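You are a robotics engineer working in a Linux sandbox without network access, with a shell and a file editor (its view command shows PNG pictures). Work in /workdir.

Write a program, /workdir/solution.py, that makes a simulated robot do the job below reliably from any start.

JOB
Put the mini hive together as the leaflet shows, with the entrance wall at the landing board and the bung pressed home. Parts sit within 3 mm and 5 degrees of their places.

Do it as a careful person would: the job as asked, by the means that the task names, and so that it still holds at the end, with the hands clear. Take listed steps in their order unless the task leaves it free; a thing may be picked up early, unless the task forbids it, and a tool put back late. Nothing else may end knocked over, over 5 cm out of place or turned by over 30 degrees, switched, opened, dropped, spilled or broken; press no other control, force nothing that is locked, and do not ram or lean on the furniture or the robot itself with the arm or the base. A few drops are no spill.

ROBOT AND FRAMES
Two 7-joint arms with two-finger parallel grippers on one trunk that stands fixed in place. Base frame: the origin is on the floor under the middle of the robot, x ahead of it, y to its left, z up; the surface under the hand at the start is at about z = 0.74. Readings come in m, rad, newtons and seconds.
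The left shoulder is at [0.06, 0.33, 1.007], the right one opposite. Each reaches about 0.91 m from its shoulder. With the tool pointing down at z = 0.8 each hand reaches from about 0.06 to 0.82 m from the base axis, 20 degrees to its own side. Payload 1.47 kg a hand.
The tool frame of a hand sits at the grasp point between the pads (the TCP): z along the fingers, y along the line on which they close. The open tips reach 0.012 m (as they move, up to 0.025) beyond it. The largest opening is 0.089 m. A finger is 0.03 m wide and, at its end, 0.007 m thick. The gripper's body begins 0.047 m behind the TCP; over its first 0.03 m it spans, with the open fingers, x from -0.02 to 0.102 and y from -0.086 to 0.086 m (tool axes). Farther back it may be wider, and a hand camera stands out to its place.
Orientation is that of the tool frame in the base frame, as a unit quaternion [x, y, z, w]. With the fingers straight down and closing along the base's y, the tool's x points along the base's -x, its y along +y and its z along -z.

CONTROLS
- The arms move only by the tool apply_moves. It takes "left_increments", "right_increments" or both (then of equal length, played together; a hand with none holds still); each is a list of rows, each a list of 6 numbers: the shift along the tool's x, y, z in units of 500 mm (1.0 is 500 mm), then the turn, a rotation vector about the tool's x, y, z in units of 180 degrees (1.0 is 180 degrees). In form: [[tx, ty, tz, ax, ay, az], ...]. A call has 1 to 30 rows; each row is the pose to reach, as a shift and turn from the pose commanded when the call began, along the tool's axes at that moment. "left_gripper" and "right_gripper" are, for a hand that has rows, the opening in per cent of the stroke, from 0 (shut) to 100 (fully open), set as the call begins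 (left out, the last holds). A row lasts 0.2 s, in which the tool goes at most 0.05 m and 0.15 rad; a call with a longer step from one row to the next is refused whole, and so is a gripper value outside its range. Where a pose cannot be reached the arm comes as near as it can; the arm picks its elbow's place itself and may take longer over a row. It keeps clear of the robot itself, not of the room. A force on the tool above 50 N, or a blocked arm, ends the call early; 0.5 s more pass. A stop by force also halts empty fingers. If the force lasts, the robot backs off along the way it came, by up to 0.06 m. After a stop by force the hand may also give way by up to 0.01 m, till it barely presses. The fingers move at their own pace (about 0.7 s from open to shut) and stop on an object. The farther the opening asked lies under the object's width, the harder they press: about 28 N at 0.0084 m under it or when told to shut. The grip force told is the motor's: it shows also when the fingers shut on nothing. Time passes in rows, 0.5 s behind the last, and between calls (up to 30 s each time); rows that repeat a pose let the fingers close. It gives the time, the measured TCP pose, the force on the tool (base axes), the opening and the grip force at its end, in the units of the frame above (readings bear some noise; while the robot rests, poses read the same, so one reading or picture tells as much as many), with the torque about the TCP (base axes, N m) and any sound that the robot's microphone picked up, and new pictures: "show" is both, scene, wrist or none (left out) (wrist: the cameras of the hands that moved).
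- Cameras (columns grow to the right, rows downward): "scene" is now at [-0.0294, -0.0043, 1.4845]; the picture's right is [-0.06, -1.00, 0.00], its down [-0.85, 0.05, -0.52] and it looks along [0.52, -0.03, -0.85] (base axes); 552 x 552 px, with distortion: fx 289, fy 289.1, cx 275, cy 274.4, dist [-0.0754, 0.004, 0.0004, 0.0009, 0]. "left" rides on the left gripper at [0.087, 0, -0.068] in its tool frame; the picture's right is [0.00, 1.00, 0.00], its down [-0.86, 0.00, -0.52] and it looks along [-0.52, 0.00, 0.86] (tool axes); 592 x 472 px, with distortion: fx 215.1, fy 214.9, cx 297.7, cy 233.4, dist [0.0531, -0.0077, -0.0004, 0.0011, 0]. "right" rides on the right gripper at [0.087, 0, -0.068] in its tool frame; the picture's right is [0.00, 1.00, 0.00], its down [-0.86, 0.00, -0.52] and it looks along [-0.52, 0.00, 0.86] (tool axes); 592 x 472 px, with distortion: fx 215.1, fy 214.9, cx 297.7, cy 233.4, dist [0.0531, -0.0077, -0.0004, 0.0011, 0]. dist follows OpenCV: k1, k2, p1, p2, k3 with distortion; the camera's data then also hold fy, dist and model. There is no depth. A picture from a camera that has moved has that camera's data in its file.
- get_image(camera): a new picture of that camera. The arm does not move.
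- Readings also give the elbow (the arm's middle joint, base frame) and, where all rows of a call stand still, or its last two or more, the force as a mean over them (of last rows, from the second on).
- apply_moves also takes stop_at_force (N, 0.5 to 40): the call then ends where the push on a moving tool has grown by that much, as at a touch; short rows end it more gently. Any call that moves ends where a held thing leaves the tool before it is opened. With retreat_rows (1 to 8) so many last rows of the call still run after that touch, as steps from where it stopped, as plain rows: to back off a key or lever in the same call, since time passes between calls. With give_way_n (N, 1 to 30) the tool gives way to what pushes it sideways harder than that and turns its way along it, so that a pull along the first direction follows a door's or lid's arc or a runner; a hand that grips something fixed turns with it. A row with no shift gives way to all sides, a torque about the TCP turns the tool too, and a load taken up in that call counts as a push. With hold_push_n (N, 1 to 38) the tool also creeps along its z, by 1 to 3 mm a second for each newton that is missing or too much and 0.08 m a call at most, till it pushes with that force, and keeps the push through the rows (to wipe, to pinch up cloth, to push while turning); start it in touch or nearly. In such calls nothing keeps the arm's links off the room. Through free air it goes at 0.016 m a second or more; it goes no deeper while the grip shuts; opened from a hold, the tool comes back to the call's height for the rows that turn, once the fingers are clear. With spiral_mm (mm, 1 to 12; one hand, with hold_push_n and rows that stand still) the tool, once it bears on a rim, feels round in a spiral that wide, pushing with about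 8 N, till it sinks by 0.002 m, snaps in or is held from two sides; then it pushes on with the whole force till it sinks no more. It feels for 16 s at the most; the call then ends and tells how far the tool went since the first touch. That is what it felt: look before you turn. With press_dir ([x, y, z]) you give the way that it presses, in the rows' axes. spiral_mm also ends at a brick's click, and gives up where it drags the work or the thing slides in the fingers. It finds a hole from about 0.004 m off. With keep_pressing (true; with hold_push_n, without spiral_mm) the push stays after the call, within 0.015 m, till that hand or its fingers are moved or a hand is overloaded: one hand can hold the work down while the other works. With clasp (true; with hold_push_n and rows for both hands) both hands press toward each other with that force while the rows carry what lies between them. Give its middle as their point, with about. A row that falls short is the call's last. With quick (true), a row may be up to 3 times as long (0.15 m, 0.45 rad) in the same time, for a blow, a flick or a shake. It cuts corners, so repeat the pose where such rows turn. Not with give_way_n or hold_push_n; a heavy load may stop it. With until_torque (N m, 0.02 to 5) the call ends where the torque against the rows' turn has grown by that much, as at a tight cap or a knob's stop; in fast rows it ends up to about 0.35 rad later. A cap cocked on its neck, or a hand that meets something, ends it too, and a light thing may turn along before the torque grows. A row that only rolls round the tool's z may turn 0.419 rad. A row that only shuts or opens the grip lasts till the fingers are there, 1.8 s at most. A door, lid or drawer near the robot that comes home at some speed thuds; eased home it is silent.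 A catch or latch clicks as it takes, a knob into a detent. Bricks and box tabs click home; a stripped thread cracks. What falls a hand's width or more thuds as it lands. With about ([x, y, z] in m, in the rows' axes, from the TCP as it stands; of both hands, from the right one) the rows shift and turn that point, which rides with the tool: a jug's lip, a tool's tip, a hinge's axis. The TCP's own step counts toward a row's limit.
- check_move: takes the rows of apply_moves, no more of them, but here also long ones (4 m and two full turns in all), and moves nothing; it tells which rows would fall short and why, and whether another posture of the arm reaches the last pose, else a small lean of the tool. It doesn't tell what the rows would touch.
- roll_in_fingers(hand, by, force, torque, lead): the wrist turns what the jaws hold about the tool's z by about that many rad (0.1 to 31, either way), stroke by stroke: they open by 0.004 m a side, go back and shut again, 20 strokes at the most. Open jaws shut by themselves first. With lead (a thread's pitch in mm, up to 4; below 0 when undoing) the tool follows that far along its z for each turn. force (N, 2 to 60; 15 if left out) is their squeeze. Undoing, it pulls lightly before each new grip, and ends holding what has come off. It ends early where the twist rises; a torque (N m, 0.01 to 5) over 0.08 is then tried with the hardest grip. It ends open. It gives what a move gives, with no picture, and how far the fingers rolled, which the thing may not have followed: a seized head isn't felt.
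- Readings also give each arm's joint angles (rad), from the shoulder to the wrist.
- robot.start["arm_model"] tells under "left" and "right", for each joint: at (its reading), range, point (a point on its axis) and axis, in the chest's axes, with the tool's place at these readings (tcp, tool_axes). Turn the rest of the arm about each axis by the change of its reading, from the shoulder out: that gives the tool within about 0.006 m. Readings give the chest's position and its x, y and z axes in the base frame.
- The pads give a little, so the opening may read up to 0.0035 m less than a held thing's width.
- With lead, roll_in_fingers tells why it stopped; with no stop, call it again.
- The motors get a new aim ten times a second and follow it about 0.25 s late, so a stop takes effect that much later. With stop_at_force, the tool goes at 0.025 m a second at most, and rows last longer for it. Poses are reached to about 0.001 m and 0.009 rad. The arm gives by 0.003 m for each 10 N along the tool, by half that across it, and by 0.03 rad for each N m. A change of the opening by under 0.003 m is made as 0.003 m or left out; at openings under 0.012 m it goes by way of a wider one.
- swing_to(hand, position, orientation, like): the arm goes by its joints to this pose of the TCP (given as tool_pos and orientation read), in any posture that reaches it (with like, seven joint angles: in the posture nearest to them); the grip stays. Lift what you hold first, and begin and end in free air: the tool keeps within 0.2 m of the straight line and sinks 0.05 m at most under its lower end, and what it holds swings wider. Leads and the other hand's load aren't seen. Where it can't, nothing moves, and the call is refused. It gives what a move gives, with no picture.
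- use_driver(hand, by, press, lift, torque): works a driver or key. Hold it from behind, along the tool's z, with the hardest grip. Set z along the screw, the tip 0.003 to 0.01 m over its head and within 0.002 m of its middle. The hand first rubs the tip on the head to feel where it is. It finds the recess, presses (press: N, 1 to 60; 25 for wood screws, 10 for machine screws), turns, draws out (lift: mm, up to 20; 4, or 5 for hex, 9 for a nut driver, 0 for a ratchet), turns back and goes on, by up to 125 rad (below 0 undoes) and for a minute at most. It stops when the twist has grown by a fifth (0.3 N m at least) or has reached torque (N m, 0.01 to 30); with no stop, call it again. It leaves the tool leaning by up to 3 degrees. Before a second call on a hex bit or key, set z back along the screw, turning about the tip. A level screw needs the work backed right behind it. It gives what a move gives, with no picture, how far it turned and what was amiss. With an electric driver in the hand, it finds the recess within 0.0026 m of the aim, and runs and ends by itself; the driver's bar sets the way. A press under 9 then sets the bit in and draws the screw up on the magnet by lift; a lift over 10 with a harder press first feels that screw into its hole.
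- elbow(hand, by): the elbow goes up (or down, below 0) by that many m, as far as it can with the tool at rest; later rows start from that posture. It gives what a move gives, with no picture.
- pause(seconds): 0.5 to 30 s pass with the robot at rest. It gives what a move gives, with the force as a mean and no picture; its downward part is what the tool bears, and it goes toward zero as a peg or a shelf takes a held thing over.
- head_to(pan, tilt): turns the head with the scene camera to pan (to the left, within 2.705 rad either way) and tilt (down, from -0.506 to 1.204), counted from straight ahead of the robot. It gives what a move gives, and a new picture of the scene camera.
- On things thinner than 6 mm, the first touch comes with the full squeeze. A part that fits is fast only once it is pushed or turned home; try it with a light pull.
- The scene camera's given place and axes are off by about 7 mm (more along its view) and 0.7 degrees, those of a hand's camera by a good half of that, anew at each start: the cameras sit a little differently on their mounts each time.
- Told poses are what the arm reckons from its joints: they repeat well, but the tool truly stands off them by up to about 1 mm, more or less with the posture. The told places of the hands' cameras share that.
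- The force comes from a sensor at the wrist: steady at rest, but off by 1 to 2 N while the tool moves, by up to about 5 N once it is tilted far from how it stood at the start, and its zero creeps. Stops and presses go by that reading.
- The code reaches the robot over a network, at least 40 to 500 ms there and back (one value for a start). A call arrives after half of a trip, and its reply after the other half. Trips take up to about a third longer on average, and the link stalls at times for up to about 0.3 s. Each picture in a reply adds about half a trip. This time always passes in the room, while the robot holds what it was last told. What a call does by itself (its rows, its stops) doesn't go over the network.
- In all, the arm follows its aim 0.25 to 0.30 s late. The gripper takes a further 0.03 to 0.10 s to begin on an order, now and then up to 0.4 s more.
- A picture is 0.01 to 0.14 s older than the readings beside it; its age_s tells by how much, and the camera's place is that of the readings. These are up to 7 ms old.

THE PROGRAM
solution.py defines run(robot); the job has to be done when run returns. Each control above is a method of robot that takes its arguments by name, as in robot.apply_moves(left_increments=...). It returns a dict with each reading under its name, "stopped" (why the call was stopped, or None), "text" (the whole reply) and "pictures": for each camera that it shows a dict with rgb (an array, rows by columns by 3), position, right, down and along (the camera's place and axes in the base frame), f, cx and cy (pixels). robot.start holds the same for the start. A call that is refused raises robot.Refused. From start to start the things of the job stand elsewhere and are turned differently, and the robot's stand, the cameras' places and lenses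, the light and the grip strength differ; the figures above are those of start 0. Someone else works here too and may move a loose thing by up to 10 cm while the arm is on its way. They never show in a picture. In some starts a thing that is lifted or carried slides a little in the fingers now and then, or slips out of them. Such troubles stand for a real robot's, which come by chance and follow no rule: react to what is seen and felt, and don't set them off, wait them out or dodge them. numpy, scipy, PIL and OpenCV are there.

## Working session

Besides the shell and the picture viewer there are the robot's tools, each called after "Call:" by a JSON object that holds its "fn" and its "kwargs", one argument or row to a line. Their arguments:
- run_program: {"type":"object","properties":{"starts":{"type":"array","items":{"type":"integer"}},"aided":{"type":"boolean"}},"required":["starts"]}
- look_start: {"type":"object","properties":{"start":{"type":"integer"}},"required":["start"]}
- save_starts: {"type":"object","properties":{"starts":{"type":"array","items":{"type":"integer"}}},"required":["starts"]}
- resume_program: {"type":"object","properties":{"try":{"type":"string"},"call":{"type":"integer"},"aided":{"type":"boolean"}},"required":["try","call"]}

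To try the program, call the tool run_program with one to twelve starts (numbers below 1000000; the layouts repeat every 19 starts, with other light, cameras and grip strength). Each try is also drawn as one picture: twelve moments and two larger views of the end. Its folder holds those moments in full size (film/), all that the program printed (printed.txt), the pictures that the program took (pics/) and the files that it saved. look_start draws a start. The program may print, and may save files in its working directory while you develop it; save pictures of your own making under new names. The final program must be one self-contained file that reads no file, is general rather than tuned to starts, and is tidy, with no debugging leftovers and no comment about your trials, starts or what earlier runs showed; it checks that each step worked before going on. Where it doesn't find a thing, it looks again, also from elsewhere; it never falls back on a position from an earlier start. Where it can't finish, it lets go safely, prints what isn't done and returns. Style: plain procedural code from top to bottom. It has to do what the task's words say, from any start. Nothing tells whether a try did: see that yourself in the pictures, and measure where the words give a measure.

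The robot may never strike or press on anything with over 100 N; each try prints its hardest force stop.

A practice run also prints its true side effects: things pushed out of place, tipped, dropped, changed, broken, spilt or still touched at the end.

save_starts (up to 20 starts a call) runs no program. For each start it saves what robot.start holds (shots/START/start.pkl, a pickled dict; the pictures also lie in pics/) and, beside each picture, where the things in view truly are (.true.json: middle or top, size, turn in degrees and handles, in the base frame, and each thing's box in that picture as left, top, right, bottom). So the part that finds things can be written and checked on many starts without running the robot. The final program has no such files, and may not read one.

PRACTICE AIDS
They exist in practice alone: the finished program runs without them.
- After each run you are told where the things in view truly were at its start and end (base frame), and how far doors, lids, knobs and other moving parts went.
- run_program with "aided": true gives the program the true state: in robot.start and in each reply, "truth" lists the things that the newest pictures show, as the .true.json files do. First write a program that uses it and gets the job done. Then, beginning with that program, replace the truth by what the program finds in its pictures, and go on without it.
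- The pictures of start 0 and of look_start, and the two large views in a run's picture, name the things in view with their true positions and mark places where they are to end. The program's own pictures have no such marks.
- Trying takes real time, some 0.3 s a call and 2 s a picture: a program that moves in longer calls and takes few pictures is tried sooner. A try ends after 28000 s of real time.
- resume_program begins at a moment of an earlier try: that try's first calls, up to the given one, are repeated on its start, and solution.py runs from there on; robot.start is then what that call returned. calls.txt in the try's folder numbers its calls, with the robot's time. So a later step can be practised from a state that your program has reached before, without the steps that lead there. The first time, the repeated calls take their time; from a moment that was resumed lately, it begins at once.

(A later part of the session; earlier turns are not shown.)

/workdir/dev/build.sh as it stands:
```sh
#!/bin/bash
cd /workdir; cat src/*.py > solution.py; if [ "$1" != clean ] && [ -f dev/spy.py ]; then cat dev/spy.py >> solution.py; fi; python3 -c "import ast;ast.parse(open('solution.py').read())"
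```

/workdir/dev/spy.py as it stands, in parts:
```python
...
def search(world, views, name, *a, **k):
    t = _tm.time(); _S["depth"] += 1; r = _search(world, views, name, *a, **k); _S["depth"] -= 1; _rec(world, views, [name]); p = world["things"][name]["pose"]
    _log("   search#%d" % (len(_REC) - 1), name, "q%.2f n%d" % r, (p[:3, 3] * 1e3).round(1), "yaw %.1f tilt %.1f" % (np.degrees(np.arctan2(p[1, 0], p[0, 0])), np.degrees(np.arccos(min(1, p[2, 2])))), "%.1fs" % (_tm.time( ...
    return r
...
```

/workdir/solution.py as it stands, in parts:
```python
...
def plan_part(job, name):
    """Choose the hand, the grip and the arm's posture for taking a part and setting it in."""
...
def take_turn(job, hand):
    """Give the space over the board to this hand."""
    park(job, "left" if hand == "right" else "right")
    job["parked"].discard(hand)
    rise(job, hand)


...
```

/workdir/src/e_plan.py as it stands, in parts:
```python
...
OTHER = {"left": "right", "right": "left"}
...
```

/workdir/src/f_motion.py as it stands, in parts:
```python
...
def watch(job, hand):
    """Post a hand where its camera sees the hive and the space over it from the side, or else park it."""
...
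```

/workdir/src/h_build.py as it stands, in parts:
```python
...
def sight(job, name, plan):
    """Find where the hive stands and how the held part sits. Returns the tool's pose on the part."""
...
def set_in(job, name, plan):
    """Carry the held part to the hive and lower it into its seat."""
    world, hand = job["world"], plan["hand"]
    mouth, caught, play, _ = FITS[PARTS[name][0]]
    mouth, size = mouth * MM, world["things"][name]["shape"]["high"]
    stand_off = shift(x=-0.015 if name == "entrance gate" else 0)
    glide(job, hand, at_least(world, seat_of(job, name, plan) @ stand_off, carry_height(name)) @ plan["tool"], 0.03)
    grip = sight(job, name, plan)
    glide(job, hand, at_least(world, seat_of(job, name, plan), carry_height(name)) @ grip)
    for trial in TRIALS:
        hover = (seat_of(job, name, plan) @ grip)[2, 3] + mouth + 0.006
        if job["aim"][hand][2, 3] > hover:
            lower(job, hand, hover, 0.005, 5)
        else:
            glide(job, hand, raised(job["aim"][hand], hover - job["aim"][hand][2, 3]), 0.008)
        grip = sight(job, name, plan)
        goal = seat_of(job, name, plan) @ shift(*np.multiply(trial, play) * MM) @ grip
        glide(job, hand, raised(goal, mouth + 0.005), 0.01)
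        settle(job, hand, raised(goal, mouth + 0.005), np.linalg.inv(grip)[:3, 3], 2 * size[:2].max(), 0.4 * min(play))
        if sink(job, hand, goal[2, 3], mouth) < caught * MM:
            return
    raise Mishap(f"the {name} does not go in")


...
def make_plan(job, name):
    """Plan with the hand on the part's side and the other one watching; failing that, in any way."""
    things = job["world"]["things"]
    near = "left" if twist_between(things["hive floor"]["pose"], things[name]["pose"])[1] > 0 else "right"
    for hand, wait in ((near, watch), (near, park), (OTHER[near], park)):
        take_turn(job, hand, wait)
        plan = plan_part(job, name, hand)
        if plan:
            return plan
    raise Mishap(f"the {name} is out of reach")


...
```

```bash
cd /workdir; cat > dev/sub.py <<'E'
def sub(path, pairs):
    path='/workdir/'+path; s=open(path).read()
    for a,b in pairs:
        assert s.count(a)==1,(path,a[:60],s.count(a))
        s=s.replace(a,b)
    open(path,'w').write(s)
E
cd dev; python3 - <<'E'
from sub import sub
sub('src/h_build.py',[('''    """Plan with the hand on the part's side and the other one watching; failing that, in any way."""''',
'''    """Plan for the hand on the part's side, or for the other one where that is awkward."""'''),
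('''    for hand, wait in ((near, watch), (near, park), (OTHER[near], park)):
        take_turn(job, hand, wait)
        plan = plan_part(job, name, hand)
        if plan:''','''    far = OTHER[near]
    for hand, wait, limit in ((near, watch, 8), (far, park, 8), (near, park, np.inf), (far, park, np.inf)):
        take_turn(job, hand, wait)
        plan = plan_part(job, name, hand)
        if plan and plan["cost"] < limit:'''),
('''@ plan["tool"], 0.03)
    grip = sight(job, name, plan)''','''@ plan["tool"], 0.03)
    watch(job, OTHER[hand])
    grip = sight(job, name, plan)''')])
E
(OMP_NUM_THREADS=1 python3 plantest.py 4 7 > /tmp/p1.txt 2>&1 &  OMP_NUM_THREADS=1 python3 plantest.py 10 14 > /tmp/p2.txt 2>&1; wait); cat /tmp/p1.txt /tmp/p2.txt; ./build.sh; python3 -m pyflakes ../solution.py 2>&1 | head
```

```text
 4 [ 0.57 -0.15]  L2/24 R!8/43s R!8/43 L1/12 L2/22 L4/24 L4/24 L5/24 L7/34s R!3/0 R1/0 R2/0 R0/0 19s
 7 [ 0.52 -0.2 ]  L2/24 L7/43 R!4/24s L1/12 L3/22s L5/24 L4/24 L5/34 L8/34 R!3/0 R1/0 R4/0 R0/0 13s
10 [ 0.57 -0.2 ]  L3/34 R!6/34s R!4/34s L2/24 L3/30s L5/24 L5/34 L8/34 R!2/0 R!3/0 R1/0 R4/14 R0/0 16s
14 [ 0.62 -0.1 ]  L2/24 L!23/58s NONE L2/24 L1/22 L4/24 L5/34 L6/24 L6/34 R!5/12 R1/0 R4/0 R4/12 15s
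python3.13: No module named pyflakes
```

Call:
{"fn": "run_program", "kwargs": {
  "starts": [2,14,5,0,10,8],
  "aided": true
}}

```text
start 2: the program ran to its end; ended at 617 s after 450 calls; force stops 0; side effects: none; picture: runs/014_start2/film.png
truly, at the start (base frame, m): entrance wall middle [0.524, 0.185, 0.802], turned -90.0 degrees; short wall middle [0.56, 0.363, 0.802], turned -90.0 degrees; plain long wall middle [0.596, 0.185, 0.802], turned 90.0 degrees; short wall middle [0.56, 0.311, 0.802], turned -90.0 degrees; wax frame middle [0.375, 0.355, 0.797], turned -90.0 degrees; wax frame middle [0.375, 0.299, 0.797], turned -90.0 degrees; wax frame middle [0.375, 0.243, 0.797], turned -90.0 degrees; wax frame middle [0.375, 0.187, 0.797], turned -90.0 degrees; frame feeder middle [0.375, 0.131, 0.797], turned -90.0 degrees; entrance gate middle [0.345, -0.01, 0.77], turned -90.0 degrees; crown board middle [0.373, -0.34, 0.761], turned -90.0 degrees; hive roof middle [0.56, -0.34, 0.791], turned -90.0 degrees; cork bung middle [0.307, -0.168, 0.759], turned -53.0 degrees; hive floor middle [0.521, -0.05, 0.813], turned -90.0 degrees; mini hive work board middle [0.47, -0.05, 0.753], turned -90.0 degrees
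truly, at the end (base frame, m): entrance wall middle [0.482, -0.049, 0.824], turned -90.0 degrees; short wall middle [0.539, 0.043, 0.824], turned -90.0 degrees; short wall middle [0.541, -0.141, 0.824], turned -90.0 degrees; entrance gate middle [0.461, -0.05, 0.792], turned -90.0 degrees; hive roof middle [0.542, -0.049, 0.906], turned -90.0 degrees

start 14: the program ran to its end; ended at 650 s after 438 calls; force stops 0; side effects: none; picture: runs/014_start14/film.png
truly, at the start (base frame, m): entrance wall middle [0.674, 0.135, 0.802], turned -90.0 degrees; short wall middle [0.71, 0.313, 0.802], turned -90.0 degrees; plain long wall middle [0.746, 0.135, 0.802], turned 90.0 degrees; short wall middle [0.71, 0.261, 0.802], turned -90.0 degrees; wax frame middle [0.525, 0.305, 0.797], turned -90.0 degrees; wax frame middle [0.525, 0.249, 0.797], turned -90.0 degrees; wax frame middle [0.525, 0.193, 0.797], turned -90.0 degrees; wax frame middle [0.525, 0.137, 0.797], turned -90.0 degrees; frame feeder middle [0.525, 0.081, 0.797], turned -90.0 degrees; entrance gate middle [0.495, -0.06, 0.77], turned -90.0 degrees; crown board middle [0.523, -0.39, 0.761], turned -90.0 degrees; hive roof middle [0.71, -0.39, 0.791], turned -90.0 degrees; cork bung middle [0.515, -0.251, 0.759], turned 162.0 degrees; mini hive work board middle [0.62, -0.1, 0.753], turned -90.0 degrees; hive floor middle [0.671, -0.1, 0.813], turned -90.0 degrees
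truly, at the end (base frame, m): entrance wall middle [0.632, -0.098, 0.824], turned -90.0 degrees; short wall middle [0.689, -0.007, 0.824], turned -90.0 degrees; short wall middle [0.689, -0.191, 0.824], turned -90.0 degrees; entrance gate middle [0.61, -0.099, 0.792], turned -90.0 degrees; hive roof middle [0.69, -0.099, 0.906], turned -90.0 degrees

start 5: the program ran to its end; ended at 620 s after 411 calls; force stops 0; side effects: none; picture: runs/014_start5/film.png
truly, at the start (base frame, m): entrance wall middle [0.624, 0.135, 0.802], turned -90.0 degrees; short wall middle [0.66, 0.313, 0.802], turned -90.0 degrees; plain long wall middle [0.696, 0.135, 0.802], turned 90.0 degrees; short wall middle [0.66, 0.261, 0.802], turned -90.0 degrees; wax frame middle [0.475, 0.305, 0.797], turned -90.0 degrees; wax frame middle [0.475, 0.249, 0.797], turned -90.0 degrees; wax frame middle [0.475, 0.193, 0.797], turned -90.0 degrees; wax frame middle [0.475, 0.137, 0.797], turned -90.0 degrees; frame feeder middle [0.475, 0.081, 0.797], turned -90.0 degrees; entrance gate middle [0.445, -0.06, 0.77], turned -90.0 degrees; crown board middle [0.473, -0.39, 0.761], turned -90.0 degrees; hive roof middle [0.66, -0.39, 0.791], turned -90.0 degrees; cork bung middle [0.399, -0.201, 0.759], turned -39.0 degrees; mini hive work board middle [0.57, -0.1, 0.753], turned -90.0 degrees; hive floor middle [0.621, -0.1, 0.813], turned -90.0 degrees
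truly, at the end (base frame, m): entrance wall middle [0.583, -0.099, 0.824], turned -90.0 degrees; short wall middle [0.641, -0.007, 0.824], turned -90.0 degrees; short wall middle [0.641, -0.191, 0.824], turned -90.0 degrees; entrance gate middle [0.562, -0.099, 0.792], turned -90.0 degrees; hive roof middle [0.642, -0.1, 0.906], turned -90.0 degrees
not home hive roof

start 0: the program ran to its end; ended at 701 s after 442 calls; force stops 0; side effects: none; picture: runs/014_start0/film.png
truly, at the start (base frame, m): entrance wall middle [0.474, 0.185, 0.802], turned -90.0 degrees; short wall middle [0.51, 0.363, 0.802], turned -90.0 degrees; plain long wall middle [0.546, 0.185, 0.802], turned 90.0 degrees; short wall middle [0.51, 0.311, 0.802], turned -90.0 degrees; wax frame middle [0.325, 0.355, 0.797], turned -90.0 degrees; wax frame middle [0.325, 0.299, 0.797], turned -90.0 degrees; wax frame middle [0.325, 0.243, 0.797], turned -90.0 degrees; wax frame middle [0.325, 0.187, 0.797], turned -90.0 degrees; frame feeder middle [0.325, 0.131, 0.797], turned -90.0 degrees; entrance gate middle [0.295, -0.01, 0.77], turned -90.0 degrees; crown board middle [0.295, -0.324, 0.761], turned 95.0 degrees; hive roof middle [0.51, -0.34, 0.791], turned -90.0 degrees; cork bung middle [0.233, -0.179, 0.756], turned 111.0 degrees; hive floor middle [0.471, -0.05, 0.813], turned -90.0 degrees; mini hive work board middle [0.42, -0.05, 0.753], turned -90.0 degrees
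truly, at the end (base frame, m): entrance wall middle [0.433, -0.048, 0.824], turned -90.0 degrees; short wall middle [0.491, 0.043, 0.824], turned -90.0 degrees; entrance gate middle [0.412, -0.049, 0.792], turned -90.0 degrees; hive roof middle [0.492, -0.048, 0.906], turned -90.0 degrees

start 10: the program ran to its end; ended at 668 s after 437 calls; force stops 0; side effects: none; picture: runs/014_start10/film.png
truly, at the start (base frame, m): entrance wall middle [0.624, 0.035, 0.802], turned -90.0 degrees; short wall middle [0.66, 0.213, 0.802], turned -90.0 degrees; plain long wall middle [0.696, 0.035, 0.802], turned 90.0 degrees; short wall middle [0.66, 0.161, 0.802], turned -90.0 degrees; wax frame middle [0.475, 0.205, 0.797], turned -90.0 degrees; wax frame middle [0.475, 0.149, 0.797], turned -90.0 degrees; wax frame middle [0.475, 0.093, 0.797], turned -90.0 degrees; wax frame middle [0.475, 0.037, 0.797], turned -90.0 degrees; frame feeder middle [0.475, -0.019, 0.797], turned -90.0 degrees; entrance gate middle [0.445, -0.16, 0.77], turned -90.0 degrees; crown board middle [0.473, -0.49, 0.761], turned -90.0 degrees; hive roof middle [0.66, -0.49, 0.791], turned -90.0 degrees; cork bung middle [0.377, -0.304, 0.754], turned -169.0 degrees; mini hive work board middle [0.57, -0.2, 0.753], turned -90.0 degrees; hive floor middle [0.621, -0.2, 0.813], turned -90.0 degrees
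truly, at the end (base frame, m): entrance wall middle [0.583, -0.198, 0.824], turned -90.0 degrees; short wall middle [0.641, -0.107, 0.824], turned -90.0 degrees; short wall middle [0.641, -0.291, 0.824], turned -90.0 degrees; entrance gate middle [0.561, -0.199, 0.792], turned -90.0 degrees; hive roof middle [0.642, -0.199, 0.906], turned -90.0 degrees

start 8: the program ran to its end; ended at 580 s after 416 calls; force stops 0; side effects: none; picture: runs/014_start8/film.png
truly, at the start (base frame, m): entrance wall middle [0.524, 0.085, 0.802], turned -90.0 degrees; short wall middle [0.56, 0.263, 0.802], turned -90.0 degrees; plain long wall middle [0.596, 0.085, 0.802], turned 90.0 degrees; short wall middle [0.56, 0.211, 0.802], turned -90.0 degrees; wax frame middle [0.375, 0.255, 0.797], turned -90.0 degrees; wax frame middle [0.375, 0.199, 0.797], turned -90.0 degrees; wax frame middle [0.375, 0.143, 0.797], turned -90.0 degrees; wax frame middle [0.375, 0.087, 0.797], turned -90.0 degrees; frame feeder middle [0.375, 0.031, 0.797], turned -90.0 degrees; entrance gate middle [0.345, -0.11, 0.77], turned -90.0 degrees; crown board middle [0.373, -0.44, 0.761], turned -90.0 degrees; hive roof middle [0.56, -0.44, 0.791], turned -90.0 degrees; cork bung middle [0.39, -0.283, 0.759], turned -47.0 degrees; hive floor middle [0.521, -0.15, 0.813], turned -90.0 degrees; mini hive work board middle [0.47, -0.15, 0.753], turned -90.0 degrees; mini hive leaflet middle [0.791, -0.313, 0.873], turned -92.0 degrees
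truly, at the end (base frame, m): entrance wall middle [0.483, -0.149, 0.824], turned -90.0 degrees; short wall middle [0.541, -0.058, 0.824], turned -90.0 degrees; short wall middle [0.542, -0.242, 0.824], turned -90.0 degrees; entrance gate middle [0.462, -0.15, 0.792], turned -90.0 degrees; hive roof middle [0.542, -0.15, 0.906], turned -90.0 degrees
```

```bash
cd /workdir; cat > dev/brief.py <<'E'
import sys,re,glob
for d in sorted(sum((glob.glob(f'/workdir/runs/{a}*') for a in sys.argv[1:]),[])):
    L=open(d+'/log.txt').read().split('\n'); out=[]; cur=None
    for l in L:
        b=l[11:].strip()
        if b.startswith('==== STATE'): cur={'n':b.split()[2],'tr':-1,'x':[],'p':''}; out.append(cur); continue
        if cur is None:
            if b.startswith(('MISHAP','STOP')): print('   ',b)
            continue
        if b.startswith('PLAN'):
            m=re.search(r'(left|right) cost ([\d.]+) lean (\d+)',b); cur['p']+=(m[1][0].upper()+m[3]) if m else '-'
        if b.startswith('off seat'): cur['tr']+=1
        if 'SLID' in b: cur['x'].append(b[b.index('SLID'):])
        if b.startswith(('MISHAP','STOP','NOT HOME')): cur['x'].append(b[:90])
        if b.startswith('TEXT'): cur['x'].append('reach' if 'reach' in b else b[5:40])
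    print(d.split('/')[-1],L[-2][:60])
    print('   ',' '.join('%s:%s%s%s'%(c['n'],c['p'],'' if c['tr']==1 else 'x%d'%c['tr'],'' if not c['x'] else '{'+'; '.join(dict.fromkeys(c['x']))+'}') for c in out))
E
python3 dev/brief.py 014; grep -h -E "HOME (crown|cork|hive roof)" runs/014*/log.txt | cut -c12-; sed -n '/STATE 11/,$p' runs/014_start5/log.txt | cut -c1-150 | grep -v own
```

```text
014_start0  442   701 real 805 s, cpu 73 s
    0:L0 1:L0 2:L0 3:L0 4:L22 5:L12 6:L12 7:L12 8:L0 9:L0 10:R12 11:-L3R0R0{MISHAP the cork bung is not where it was; MISHAP the cork bung is not between the fingers; SLID [-7.0 0.1 -2.5 | 0.43 15.84 -0.17]; heard: snap} 12:R0
014_start10  437   668 real 791 s, cpu 67 s
    0:L24 1:L51R34 2:-R34 3:L24 4:L22x2 5:L24 6:L34 7:L43 8:L43R0 9:L58R0 10:R0 11:R0{heard: snap} 12:R1
014_start14  438   650 real 779 s, cpu 68 s
    0:L24 1:L58-L58 2:L43 3:L12 4:L22x2 5:L24 6:L24 7:L24 8:L34 9:L43 10:R0R1{MISHAP the crown board is not where it was} 11:R2{heard: snap} 12:R12
014_start2  450   617 real 767 s, cpu 68 s
    0:L0 1:L12 2:L12 3:L0x4 4:L22 5:L0{SLID [-0.4 -1.3 1.4 | -0.46 0.41 0.01]} 6:L0 7:L0 8:L0 9:L12 10:R0 11:R9{heard: snap} 12:R1
014_start5  411   620 real 754 s, cpu 61 s
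    0:L12 1:L43 2:L34{SLID [1.6 -1.2 -4.6 | -0.10 0.64 -0.02]} 3:L12 4:L22 5:L12 6:L12 7:L24 8:L24 9:L34 10:R0{SLID [2.0 0.4 -0.2 | -0.73 0.32 -0.25]} 11:R2{heard: snap} 12:R1{NOT HOME hive roof [-0.2 -1.1 2.3 | 0.26 0.19 179.69]}
014_start8  416   580 real 711 s, cpu 63 s
    0:L0 1:L24 2:L34 3:L0 4:L22x3 5:L0 6:L12 7:L12 8:L24 9:L24 10:R0 11:R0{heard: snap} 12:R1
HOME crown board [0.1 0.5 0.5 | -0.00 0.08 -0.05]
HOME cork bung [0.2 0.3 0.2 | -0.27 0.88 149.95]
HOME hive roof [-0.4 -0.1 2.0 | 0.12 0.23 0.23]
HOME crown board [0.6 0.2 0.1 | -0.19 -0.18 -179.97]
HOME cork bung [-0.1 0.6 -0.2 | 0.12 -0.04 -90.01]
HOME hive roof [0.2 0.8 2.2 | 0.05 0.10 -0.01]
HOME crown board [-0.2 -0.5 -0.1 | 0.04 -0.20 179.40]
HOME cork bung [0.2 -0.0 -0.3 | 0.14 -0.18 -60.17]
HOME hive roof [0.4 -0.7 2.0 | -0.07 -0.19 0.14]
HOME crown board [0.4 -0.8 -0.2 | 0.13 0.08 0.12]
HOME cork bung [0.0 0.8 -0.2 | -0.07 0.03 0.29]
HOME hive roof [0.2 -0.2 1.8 | -0.04 -0.32 0.04]
HOME crown board [1.1 0.4 0.2 | 0.18 0.22 0.62]
HOME cork bung [0.1 0.2 -0.3 | -0.04 0.18 -0.26]
NOT HOME hive roof [-0.2 -1.1 2.3 | 0.26 0.19 179.69]
HOME crown board [0.2 0.0 0.2 | 0.32 0.11 0.31]
HOME cork bung [0.2 0.3 0.4 | 0.13 0.55 0.07]
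HOME hive roof [-0.0 -0.5 2.4 | -0.15 -0.03 179.99]
 350   529 ==== STATE 11 cork bung
 350   529 PLAN cork bung right cost 1.7 lean 2 x [ 0.9 -0.5 -0. ] tcp [ 0.  0. 36.]
 352   533    fit#157 cork bung q0.59 n46 [-0.4 0.6 -0.1 | -0.28 1.34 0.01]
 354   534    fit#158 cork bung q0.75 n80 [-0.5 0.7 0.5 | 1.46 -1.90 0.00]
 356   538    lower free left -0.0 step 5 F [-0.1, -0.3, 0.1] M [0.06, -0.01, 0.0]
 357   540    fingers 0.0 -> 35.6 F [0.0, -0.3, 0.0]
 362   545    fit#160 hive floor q0.85 n212 [0.0 -0.0 -0.0 | -0.00 0.00 0.00]
 362   545    search#161 cork bung q0.78 n112 [639.3 -98.6 918.7] yaw 0.4 tilt 0.8 0.7s
 362   545    fit#162 cork bung q0.76 n112 [-0.7 -1.2 -0.3 | -1.24 -0.24 -0.03]
 362   545    off seat [-0.3 -1.0 40.3 | -1.10 0.01 0.13] 
 364   549    lower free left -0.1 step 5 F [-0.5, -0.5, 0.1] M [0.08, -0.06, 0.0]
 366   549    fit#164 hive floor q0.85 n215 [0.0 -0.0 -0.0 | 0.00 0.00 0.00]
 366   549    search#165 cork bung q0.57 n110 [641.4 -98.  892.2] yaw 0.3 tilt 5.0 0.6s
 366   549    fit#166 cork bung q0.71 n112 [-0.6 -0.7 0.2 | -0.90 -0.38 -0.28]
 366   549    off seat [0.0 0.5 12.0 | 0.26 -0.24 -0.09] 
 369   555    lower free left 0.9 step 1 F [-0.5, -0.3, 2.2] M [0.0, -0.02, 0.0]
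 370   556    fingers 40.5 -> 40.3 F [0.0, -0.3, 0.0]
 375   564    lower free left -0.6 step 5 F [-0.1, -0.5, 0.1] M [0.08, -0.02, 0.0]
 376   566    lower free left 3.5 step 2 F [-1.0, -1.0, 4.9] M [0.07, 0.03, 0.0]
 377   571    TEXT heard: snap
 382   575    fit#168 hive floor q0.87 n212 [0.0 -0.0 -0.0 | 0.00 0.00 0.00]
 382   575    fit#169 cork bung q0.66 n82 [2.1 1.0 -0.8 | -0.02 0.19 -0.02]
 382   575 HOME cork bung [0.1 0.2 -0.3 | -0.04 0.18 -0.26]
 382   575 ==== STATE 12 hive roof
 382   575 PLAN hive roof right cost 0.4 lean 1 x [-0. -1.  0.] tcp [ 0.  0. 92.]
 384   579    fit#170 hive roof q0.90 n244 [0.5 -1.2 0.9 | 0.02 -0.17 0.11]
 386   582    fit#171 hive roof q0.88 n301 [0.2 -0.4 0.4 | 0.01 -0.21 -0.07]
 388   585    lower free left 0.1 step 5 F [0.0, -0.5, 0.0] M [0.09, -0.01, 0.0]
 389   586    fingers 0.0 -> 15.8 F [0.8, -0.6, 0.1]
 394   592    fit#173 hive floor q0.87 n212 [0.0 -0.0 -0.0 | 0.00 0.00 0.00]
 394   592    search#174 hive roof q0.72 n429 [640.3 -96.1 919.3] yaw 179.7 tilt 0.0 0.7s
 394   592    fit#175 hive roof q0.71 n428 [1.0 -0.8 -0.3 | 0.05 -0.08 -0.16]
 394   592    off seat [0.6 -0.5 55.5 | 0.09 -0.28 -0.21] 
 396   596    lower free left 0.3 step 5 F [0.1, -0.5, -3.3] M [0.09, 0.03, 0.0]
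 398   596    fit#177 hive floor q0.87 n212 [0.0 -0.0 -0.0 | 0.00 0.00 0.00]
 398   596    search#178 hive roof q0.74 n435 [640.6 -97.1 890.4] yaw 179.7 tilt 0.1 0.5s
 398   596    fit#179 hive roof q0.73 n432 [1.7 -0.6 -1.0 | 0.08 -0.19 -0.10]
 398   596    off seat [0.4 0.6 26.6 | 0.19 -0.30 -0.15] 
 401   602    lower free left 0.7 step 1 F [0.1, -0.5, -3.4] M [0.09, 0.03, 0.01]
 402   603    lower free left 0.4 step 4 F [0.0, -0.5, -3.1] M [0.1, 0.0, 0.0]
 403   606    lower TOUCH left 6.2 step 1 F [-0.1, -0.5, -1.6] M [0.1, -0.01, -0.02]
 404   607    lower TOUCH left 6.2 step 1 F [-0.4, -1.1, -1.0] M [0.07, -0.09, 0.0]
 405   608    fingers 20.5 -> 20.8 F [-0.1, -0.3, 0.1]
 409   611    fit#181 hive floor q0.86 n174 [0.0 -0.0 -0.0 | -0.00 -0.00 0.00]
 409   611    fit#182 hive roof q0.81 n515 [0.2 1.1 2.3 | 0.12 -0.17 -0.31]
 409   611 NOT HOME hive roof [-0.2 -1.1 2.3 | 0.26 0.19 179.69]
 411   620 real 754 s, cpu 61 s
```

View /workdir/runs/014_start5/film.png

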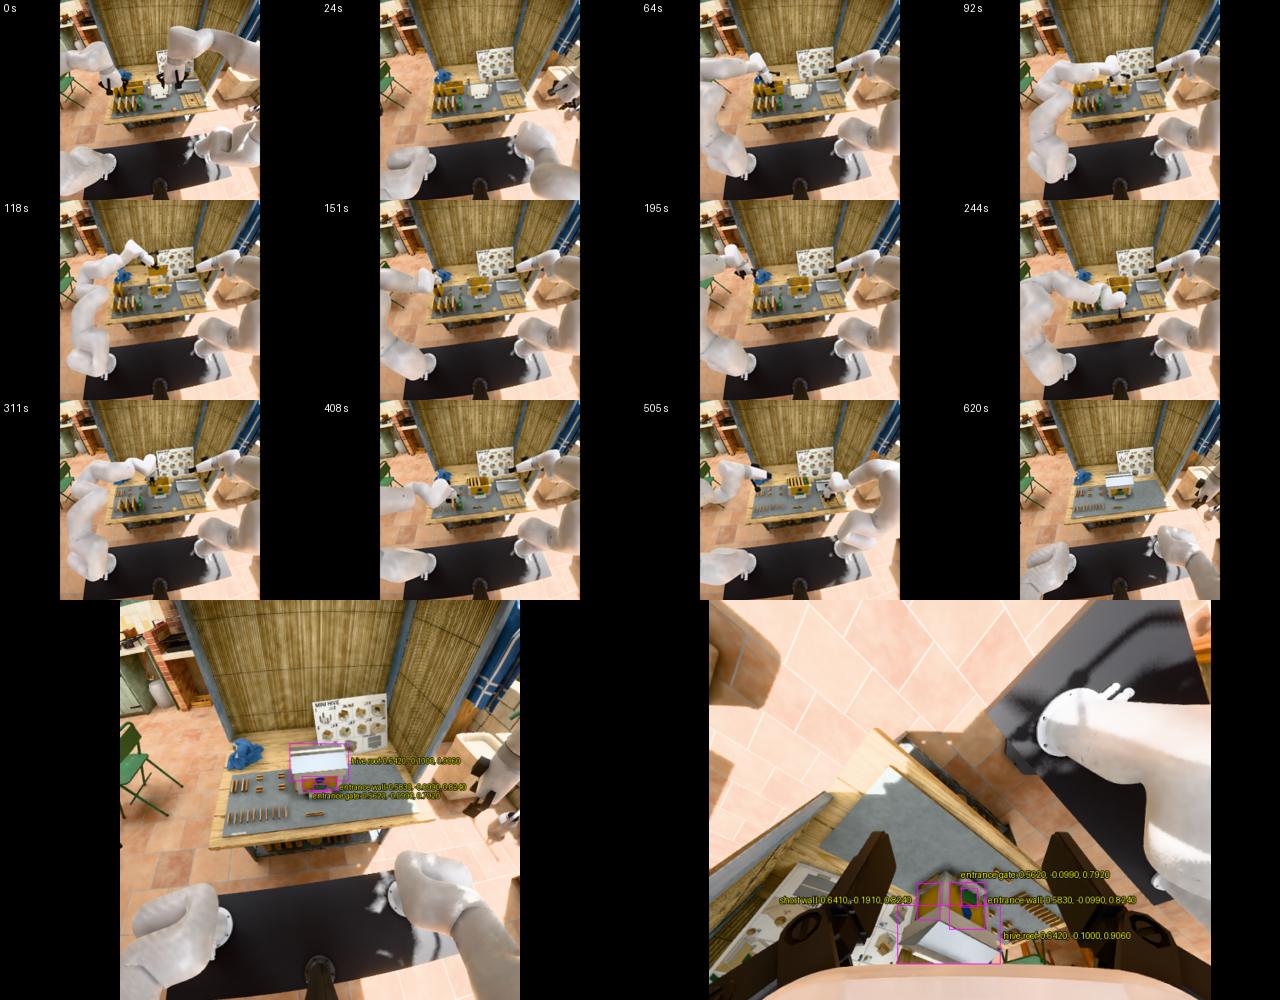

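```bash
cd /workdir; ls; ls dev src runs | head -100; wc -l src/*.py; cat dev/build.sh
```

```text
dev
pics
runs
shots
solution.py
src
start0
dev:
T.py
ba.py
base.py
brief.py
build.sh
cal0L.npy
cal0R.npy
cal2R.npy
cam.py
dims.py
dims2.py
ex1.py
ex2.py
ex3.py
ex4.py
ex5.py
g1.py
g2.py
g3.py
kin.py
ov.py
p2.py
plantest.py
rect.py
resume.py
sheet.py
spy.py
sub.py
t_kit.py
t_survey.py
w1.py

runs:
002_start1
003_start0
004_start0
005_start0
005_start2
006_start0
007_start2
008_start2
009_start2
010_start0
010_start14
011_start2
012_start14
012_start2
013_start14
013_start2
013_start5
013_start8
014_start0
014_start10
014_start14
014_start2
014_start5
014_start8

src:
a_geometry.py
b_kit.py
c_vision.py
d_search.py
e_plan.py
f_motion.py
g_look.py
h_build.py
z_run.py
  155 src/a_geometry.py
  114 src/b_kit.py
  167 src/c_vision.py
   69 src/d_search.py
  255 src/e_plan.py
  137 src/f_motion.py
  112 src/g_look.py
  215 src/h_build.py
   17 src/z_run.py
 1241 total
#!/bin/bash
cd /workdir; cat src/*.py > solution.py; if [ "$1" != clean ] && [ -f dev/spy.py ]; then cat dev/spy.py >> solution.py; fi; python3 -c "import ast;ast.parse(open('solution.py').read())"
```

```bash
cd /workdir; cat src/a_geometry.py src/b_kit.py
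```

```text
"""Put the mini hive together in the leaflet's order.

Every part is known as a set of convex solids. The program finds the parts by fitting the edges of
these models to its pictures, plans each grasp for reach and clearance, lines the held part up with
the hive by sight, sets it in by feel and looks again before it goes on.

Shapes are written in mm, everything else is in m, rad and N. Poses are 4 x 4 matrices.
"""
import itertools

import cv2
import numpy as np
from scipy.linalg import block_diag
from scipy.spatial import ConvexHull
from scipy.spatial.transform import Rotation

MM = 0.001
DEG = np.pi / 180
X, Y, Z = np.eye(3)


# ---------------------------------------------------------------- poses

def shift(x=0.0, y=0.0, z=0.0):
    pose = np.eye(4)
    pose[:3, 3] = x, y, z
    return pose


def turn(rotvec):
    pose = np.eye(4)
    pose[:3, :3] = Rotation.from_rotvec(rotvec).as_matrix()
    return pose


def twist_pose(twist):
    return shift(*twist[:3]) @ turn(twist[3:])


def twist_between(a, b):
    """The shift and turn from pose a to pose b, in a's axes."""
    step = np.linalg.inv(a) @ b
    return np.r_[step[:3, 3], Rotation.from_matrix(step[:3, :3]).as_rotvec()]


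def pose_errors(starts, ends):
    """The shifts and turns from many poses to as many others, along and about the base's axes."""
    turns = Rotation.from_matrix(ends[:, :3, :3] @ starts[:, :3, :3].transpose(0, 2, 1)).as_rotvec()
    return np.c_[ends[:, :3, 3] - starts[:, :3, 3], turns]


def error_between(a, b):
    return pose_errors(a[None], b[None])[0]


def apart(a, b, mm, degrees):
    errors = error_between(a, b)
    return np.linalg.norm(errors[:3]) > mm * MM or np.linalg.norm(errors[3:]) > degrees * DEG


def nudged(pose, errors):
    """The pose shifted along the base's axes, and turned about them on the spot."""
    out = turn(errors[3:]) @ pose
    out[:3, 3] = pose[:3, 3] + errors[:3]
    return out


def placed(pose, points):
    return points @ pose[:3, :3].T + pose[:3, 3]


def raised(pose, height):
    return shift(z=height) @ pose


def upright(pose, height=None):
    """The pose without its tilt, at its own height or the given one."""
    return shift(*pose[:2, 3], pose[2, 3] if height is None else height) @ turn(Z * np.arctan2(pose[1, 0], pose[0, 0]))


def unit(v):
    return v / np.maximum(np.linalg.norm(v, axis=-1, keepdims=True), 1e-12)


def doubt(mm, degrees, pivot=np.eye(4)):
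    """How far a pose may be off along and about the axes of a pivot on it, as an inverse covariance."""
    back = pivot[:3, :3].T
    lever = np.block([[back, back @ np.cross(np.eye(3), pivot[:3, 3]).T], [np.zeros((3, 3)), back]])
    sizes = np.r_[np.broadcast_to(mm, 3) * MM, np.broadcast_to(degrees, 3) * DEG]
    return lever.T @ np.diag(1 / sizes ** 2) @ lever


# ---------------------------------------------------------------- solids and shapes

def solid(corners, plain=False):
    """A convex solid. A plain one hides and blocks things, but its edges are not looked for."""
    corners = np.array(corners, float) * MM
    planes = np.unique(ConvexHull(corners).equations.round(7) + 0.0, axis=0)
    return {"corners": corners, "planes": planes, "plain": plain}


def box(xs, ys, zs, plain=False):
    return solid(list(itertools.product(xs, ys, zs)), plain)


def both(half):
    return -half, half


def drum(rings):
    """A body of revolution from (radius, height) pairs."""
    angles = np.arange(24) * 15 * DEG
    return solid([(r * np.cos(a), r * np.sin(a), z) for r, z in rings for a in angles])


def gap_to(solids, points):
    """Roughly the distance of each point from the solids; below 0 inside."""
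    return np.min([(points @ s["planes"][:, :3].T + s["planes"][:, 3]).max(-1) for s in solids], axis=0)


def edges_of(body, spacing):
    """Rows of point, direction and the two face normals along a solid's edges."""
    planes, corners = body["planes"], body["corners"]
    on_plane = abs(corners @ planes[:, :3].T + planes[:, 3]) < 1e-6
    rows = []
    for i, j in itertools.combinations(range(len(planes)), 2):
        ends = corners[on_plane[:, i] & on_plane[:, j]]
        if len(ends) == 2:
            count = int(np.ceil(np.linalg.norm(ends[1] - ends[0]) / spacing))
            for part in (np.arange(count) + 0.5) / count:
                rows.append([ends[0] + part * (ends[1] - ends[0]), unit(ends[1] - ends[0]), planes[i, :3], planes[j, :3]])
    return np.array(rows)


def shape(solids, marks=()):
    """Solids with the edges that a picture can show: outer ones, and the rims of marks and holes."""
    edges = [edges_of(s, 2.5 * MM) for s in solids if not s["plain"]]
    edges = np.concatenate(edges) if edges else np.zeros((0, 4, 3))
    point, first, second = edges[:, 0], edges[:, 2], edges[:, 3]
    into_first = unit(first * (first * second).sum(1, keepdims=True) - second)
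    into_second = unit(second * (first * second).sum(1, keepdims=True) - first)
    keep = np.ones(len(edges), bool)
    if len(edges):
        for probe in (first + into_first, second + into_second):
            keep &= gap_to(solids, point + 0.15 * MM * probe) > 0
    rows = [edges[keep]]
    for outline, normal in marks:
        outline = np.array(outline, float) * MM
        for a, b in zip(outline, np.roll(outline, -1, axis=0)):
            count = int(np.ceil(np.linalg.norm(b - a) / (2.5 * MM)))
            rows.append([[a + (k + 0.5) / count * (b - a), unit(b - a), normal, normal] for k in range(count)])
    corners = np.concatenate([s["corners"] for s in solids])
    return {"solids": solids, "edges": np.concatenate(rows), "low": corners.min(0), "high": corners.max(0)}


# ---------------------------------------------------------------- the kit
# Each part stands on z = 0 of its own frame, turned as it sits in the hive: x points from the
# landing board to the back wall.

def floor_shape():
    solids = [box(both(73.8), both(103.8), (0, 22)), box((-112, -73.8), both(54.7), (12, 22))]
    for sx, sy in itertools.product((-1, 1), repeat=2):
        for xs, ys in (((67.6, 73.8), (80.2, 103.8)), ((50.2, 67.6), (97.6, 103.8)),
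                       ((56.4, 67.6), (86.4, 97.6)), ((50.2, 56.4), (80.2, 86.4))):
            solids.append(box(sx * np.array(xs), sy * np.array(ys), (22, 127)))
    for sy in (-1, 1):
        for xs, ys in (((-84.6, -81.6), (28.6, 39.6)), ((-76.6, -73.6), (28.6, 39.6)), ((-81.6, -76.6), (35.8, 39.6))):
            solids.append(box(xs, sy * np.array(ys), (22, 40)))
    return shape(solids)


def long_wall_shape(inward):
    solids = [box(both(5), both(85.6), (0, 105)), box((5 * inward, 13 * inward), both(78.5), (79, 90))]
    for low, high in ((8.8, 23.2), (40.8, 55.2), (72.8, 78.5)):
        for sy in (-1, 1):
            base = itertools.product((5 * inward, 13 * inward), (sy * low, sy * high), (90, 94))
            top = itertools.product((7.5 * inward, 10.5 * inward), (sy * (low + 2.5), sy * (high - 2.5)), (98,))
            solids.append(solid([*base, *top], plain=True))
    badge = [(-5, 24 * np.cos(a), 62 + 24 * np.sin(a)) for a in np.arange(6) * 60 * DEG]
    return shape(solids, [(badge, -X)] if inward > 0 else [])


def gate_shape():
    teeth = [box(both(2), (low * sy, high * sy), (0, 8)) for low, high in ((4, 8), (16, 20), (27, 35)) for sy in (-1, 1)]
    return shape([box(both(2), both(35), (8, 40))] + teeth)


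def frame_shape():
    solids = [box(both(55.8), both(8), (82, 94)), box(both(38), both(2), (6, 82), plain=True),
              box(both(38), both(8), (0, 6), plain=True)]
    return shape(solids + [box((38 * sx, 44 * sx), both(10), (0, 82)) for sx in (-1, 1)])


def feeder_shape():
    slots = [([(8 * sx, -4, 94), (36 * sx, -4, 94), (36 * sx, 4, 94), (8 * sx, 4, 94)], Z) for sx in (-1, 1)]
    return shape([box(both(55.8), both(8), (82, 94)), box(both(44), both(11), (0, 82))], slots)


def crown_shape():
    battens = [box(both(66), (43 * sy, 57 * sy), (8, 22)) for sy in (-1, 1)]
    hole = [(13.2 * np.cos(a), 13.2 * np.sin(a), 8) for a in np.arange(24) * 15 * DEG]
    return shape([box(both(72), both(102), (0, 8))] + battens, [(hole, Z)])


def roof_shape():
    slopes = [(x, y, z) for x, z in ((-85, 38), (-85, 40), (0, 68), (85, 40), (85, 38)) for y in both(118)]
    return shape([box(both(80.5), both(112.5), (0, 38)), solid(slopes), box(both(8), both(118), (64, 82))])


SHAPES = {
    "board": shape([box(both(180), both(440), (-10, 0))]),
    "hive floor": floor_shape(),
    "entrance wall": long_wall_shape(1),
    "plain long wall": long_wall_shape(-1),
    "short wall": shape([box(both(55.6), both(5), (0, 105))]),
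    "entrance gate": gate_shape(),
    "wax frame": frame_shape(),
    "frame feeder": feeder_shape(),
    "crown board": crown_shape(),
    "cork bung": shape([drum(((18, 6), (18, 17.5), (16.5, 19))), drum(((12, 0), (13, 6)))]),
    "hive roof": roof_shape(),
}

# name: kind, its holder on the work board (None for loose things), its place on the hive floor
PARTS = {
    "entrance wall": ("entrance wall", (50, 235), (-62, 0, 22)),
    "plain long wall": ("plain long wall", (130, 235), (62, 0, 22)),
    "first short wall": ("short wall", (90, 361), (0, -92, 22)),
    "second short wall": ("short wall", (90, 413), (0, 92, 22)),
    "entrance gate": ("entrance gate", (-125, 40), (-79.1, 0, 22)),
    "first wax frame": ("wax frame", (-95, 405), (0, 64, 30)),
    "second wax frame": ("wax frame", (-95, 349), (0, 32, 30)),
    "third wax frame": ("wax frame", (-95, 293), (0, 0, 30)),
    "fourth wax frame": ("wax frame", (-95, 237), (0, -32, 30)),
    "frame feeder": ("frame feeder", (-95, 181), (0, -64, 30)),
    "crown board": ("crown board", None, (0, 0, 127)),
    "cork bung": ("cork bung", None, (0, 0, 129)),
    "hive roof": ("hive roof", None, (0, 0, 114)),
}
JIG = shift(0.07, 0, 0)
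TABLE_HEIGHT = 0.74


# ---------------------------------------------------------------- the gripper, in the tool frame

FULL_OPENING = 0.0888
CAMERA_SPOT, CAMERA_SLANT = np.array([0.087, 0, -0.068]), 31


def tip_reach(opening):
    """How far the fingertips stand beyond the TCP; they swing on links of 55 mm."""
    return np.sqrt(0.055 ** 2 - (opening / 2 - 0.0089) ** 2) - 0.030


def gripper_solids(opening):
    half, tip = opening / 2 / MM, tip_reach(opening) / MM
    shell = [(x, y, z) for xs, z in (((-23, 25), -46), ((-30, 37), -56), ((-38, 40), -160)) for x in xs for y in both(53)]
    solids = [solid(shell), box((-59, -30), both(19), (-123, -82))]
    for s in (-1, 1):
        link = [(x, s * (half + y), tip - z) for x in both(16) for y, z in ((0, 40), (19, 42), (19, 75), (0, 75))]
        elbow = [(x, s * (half + y), tip - z) for x in both(8) for y, z in ((15, 42), (53, 66), (45, 85), (10, 70))]
        solids += [box(both(16), (s * half, s * (half + 7)), (tip - 40, tip)),
                   box(both(9), (s * half, s * (half + 13.5)), (tip - 45, tip - 10)), solid(link), solid(elbow)]
    return solids


CAMERA_BODY = [box((72, 112), both(16), (-100, -60)), box((35, 90), both(8), (-125, -85))]
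```

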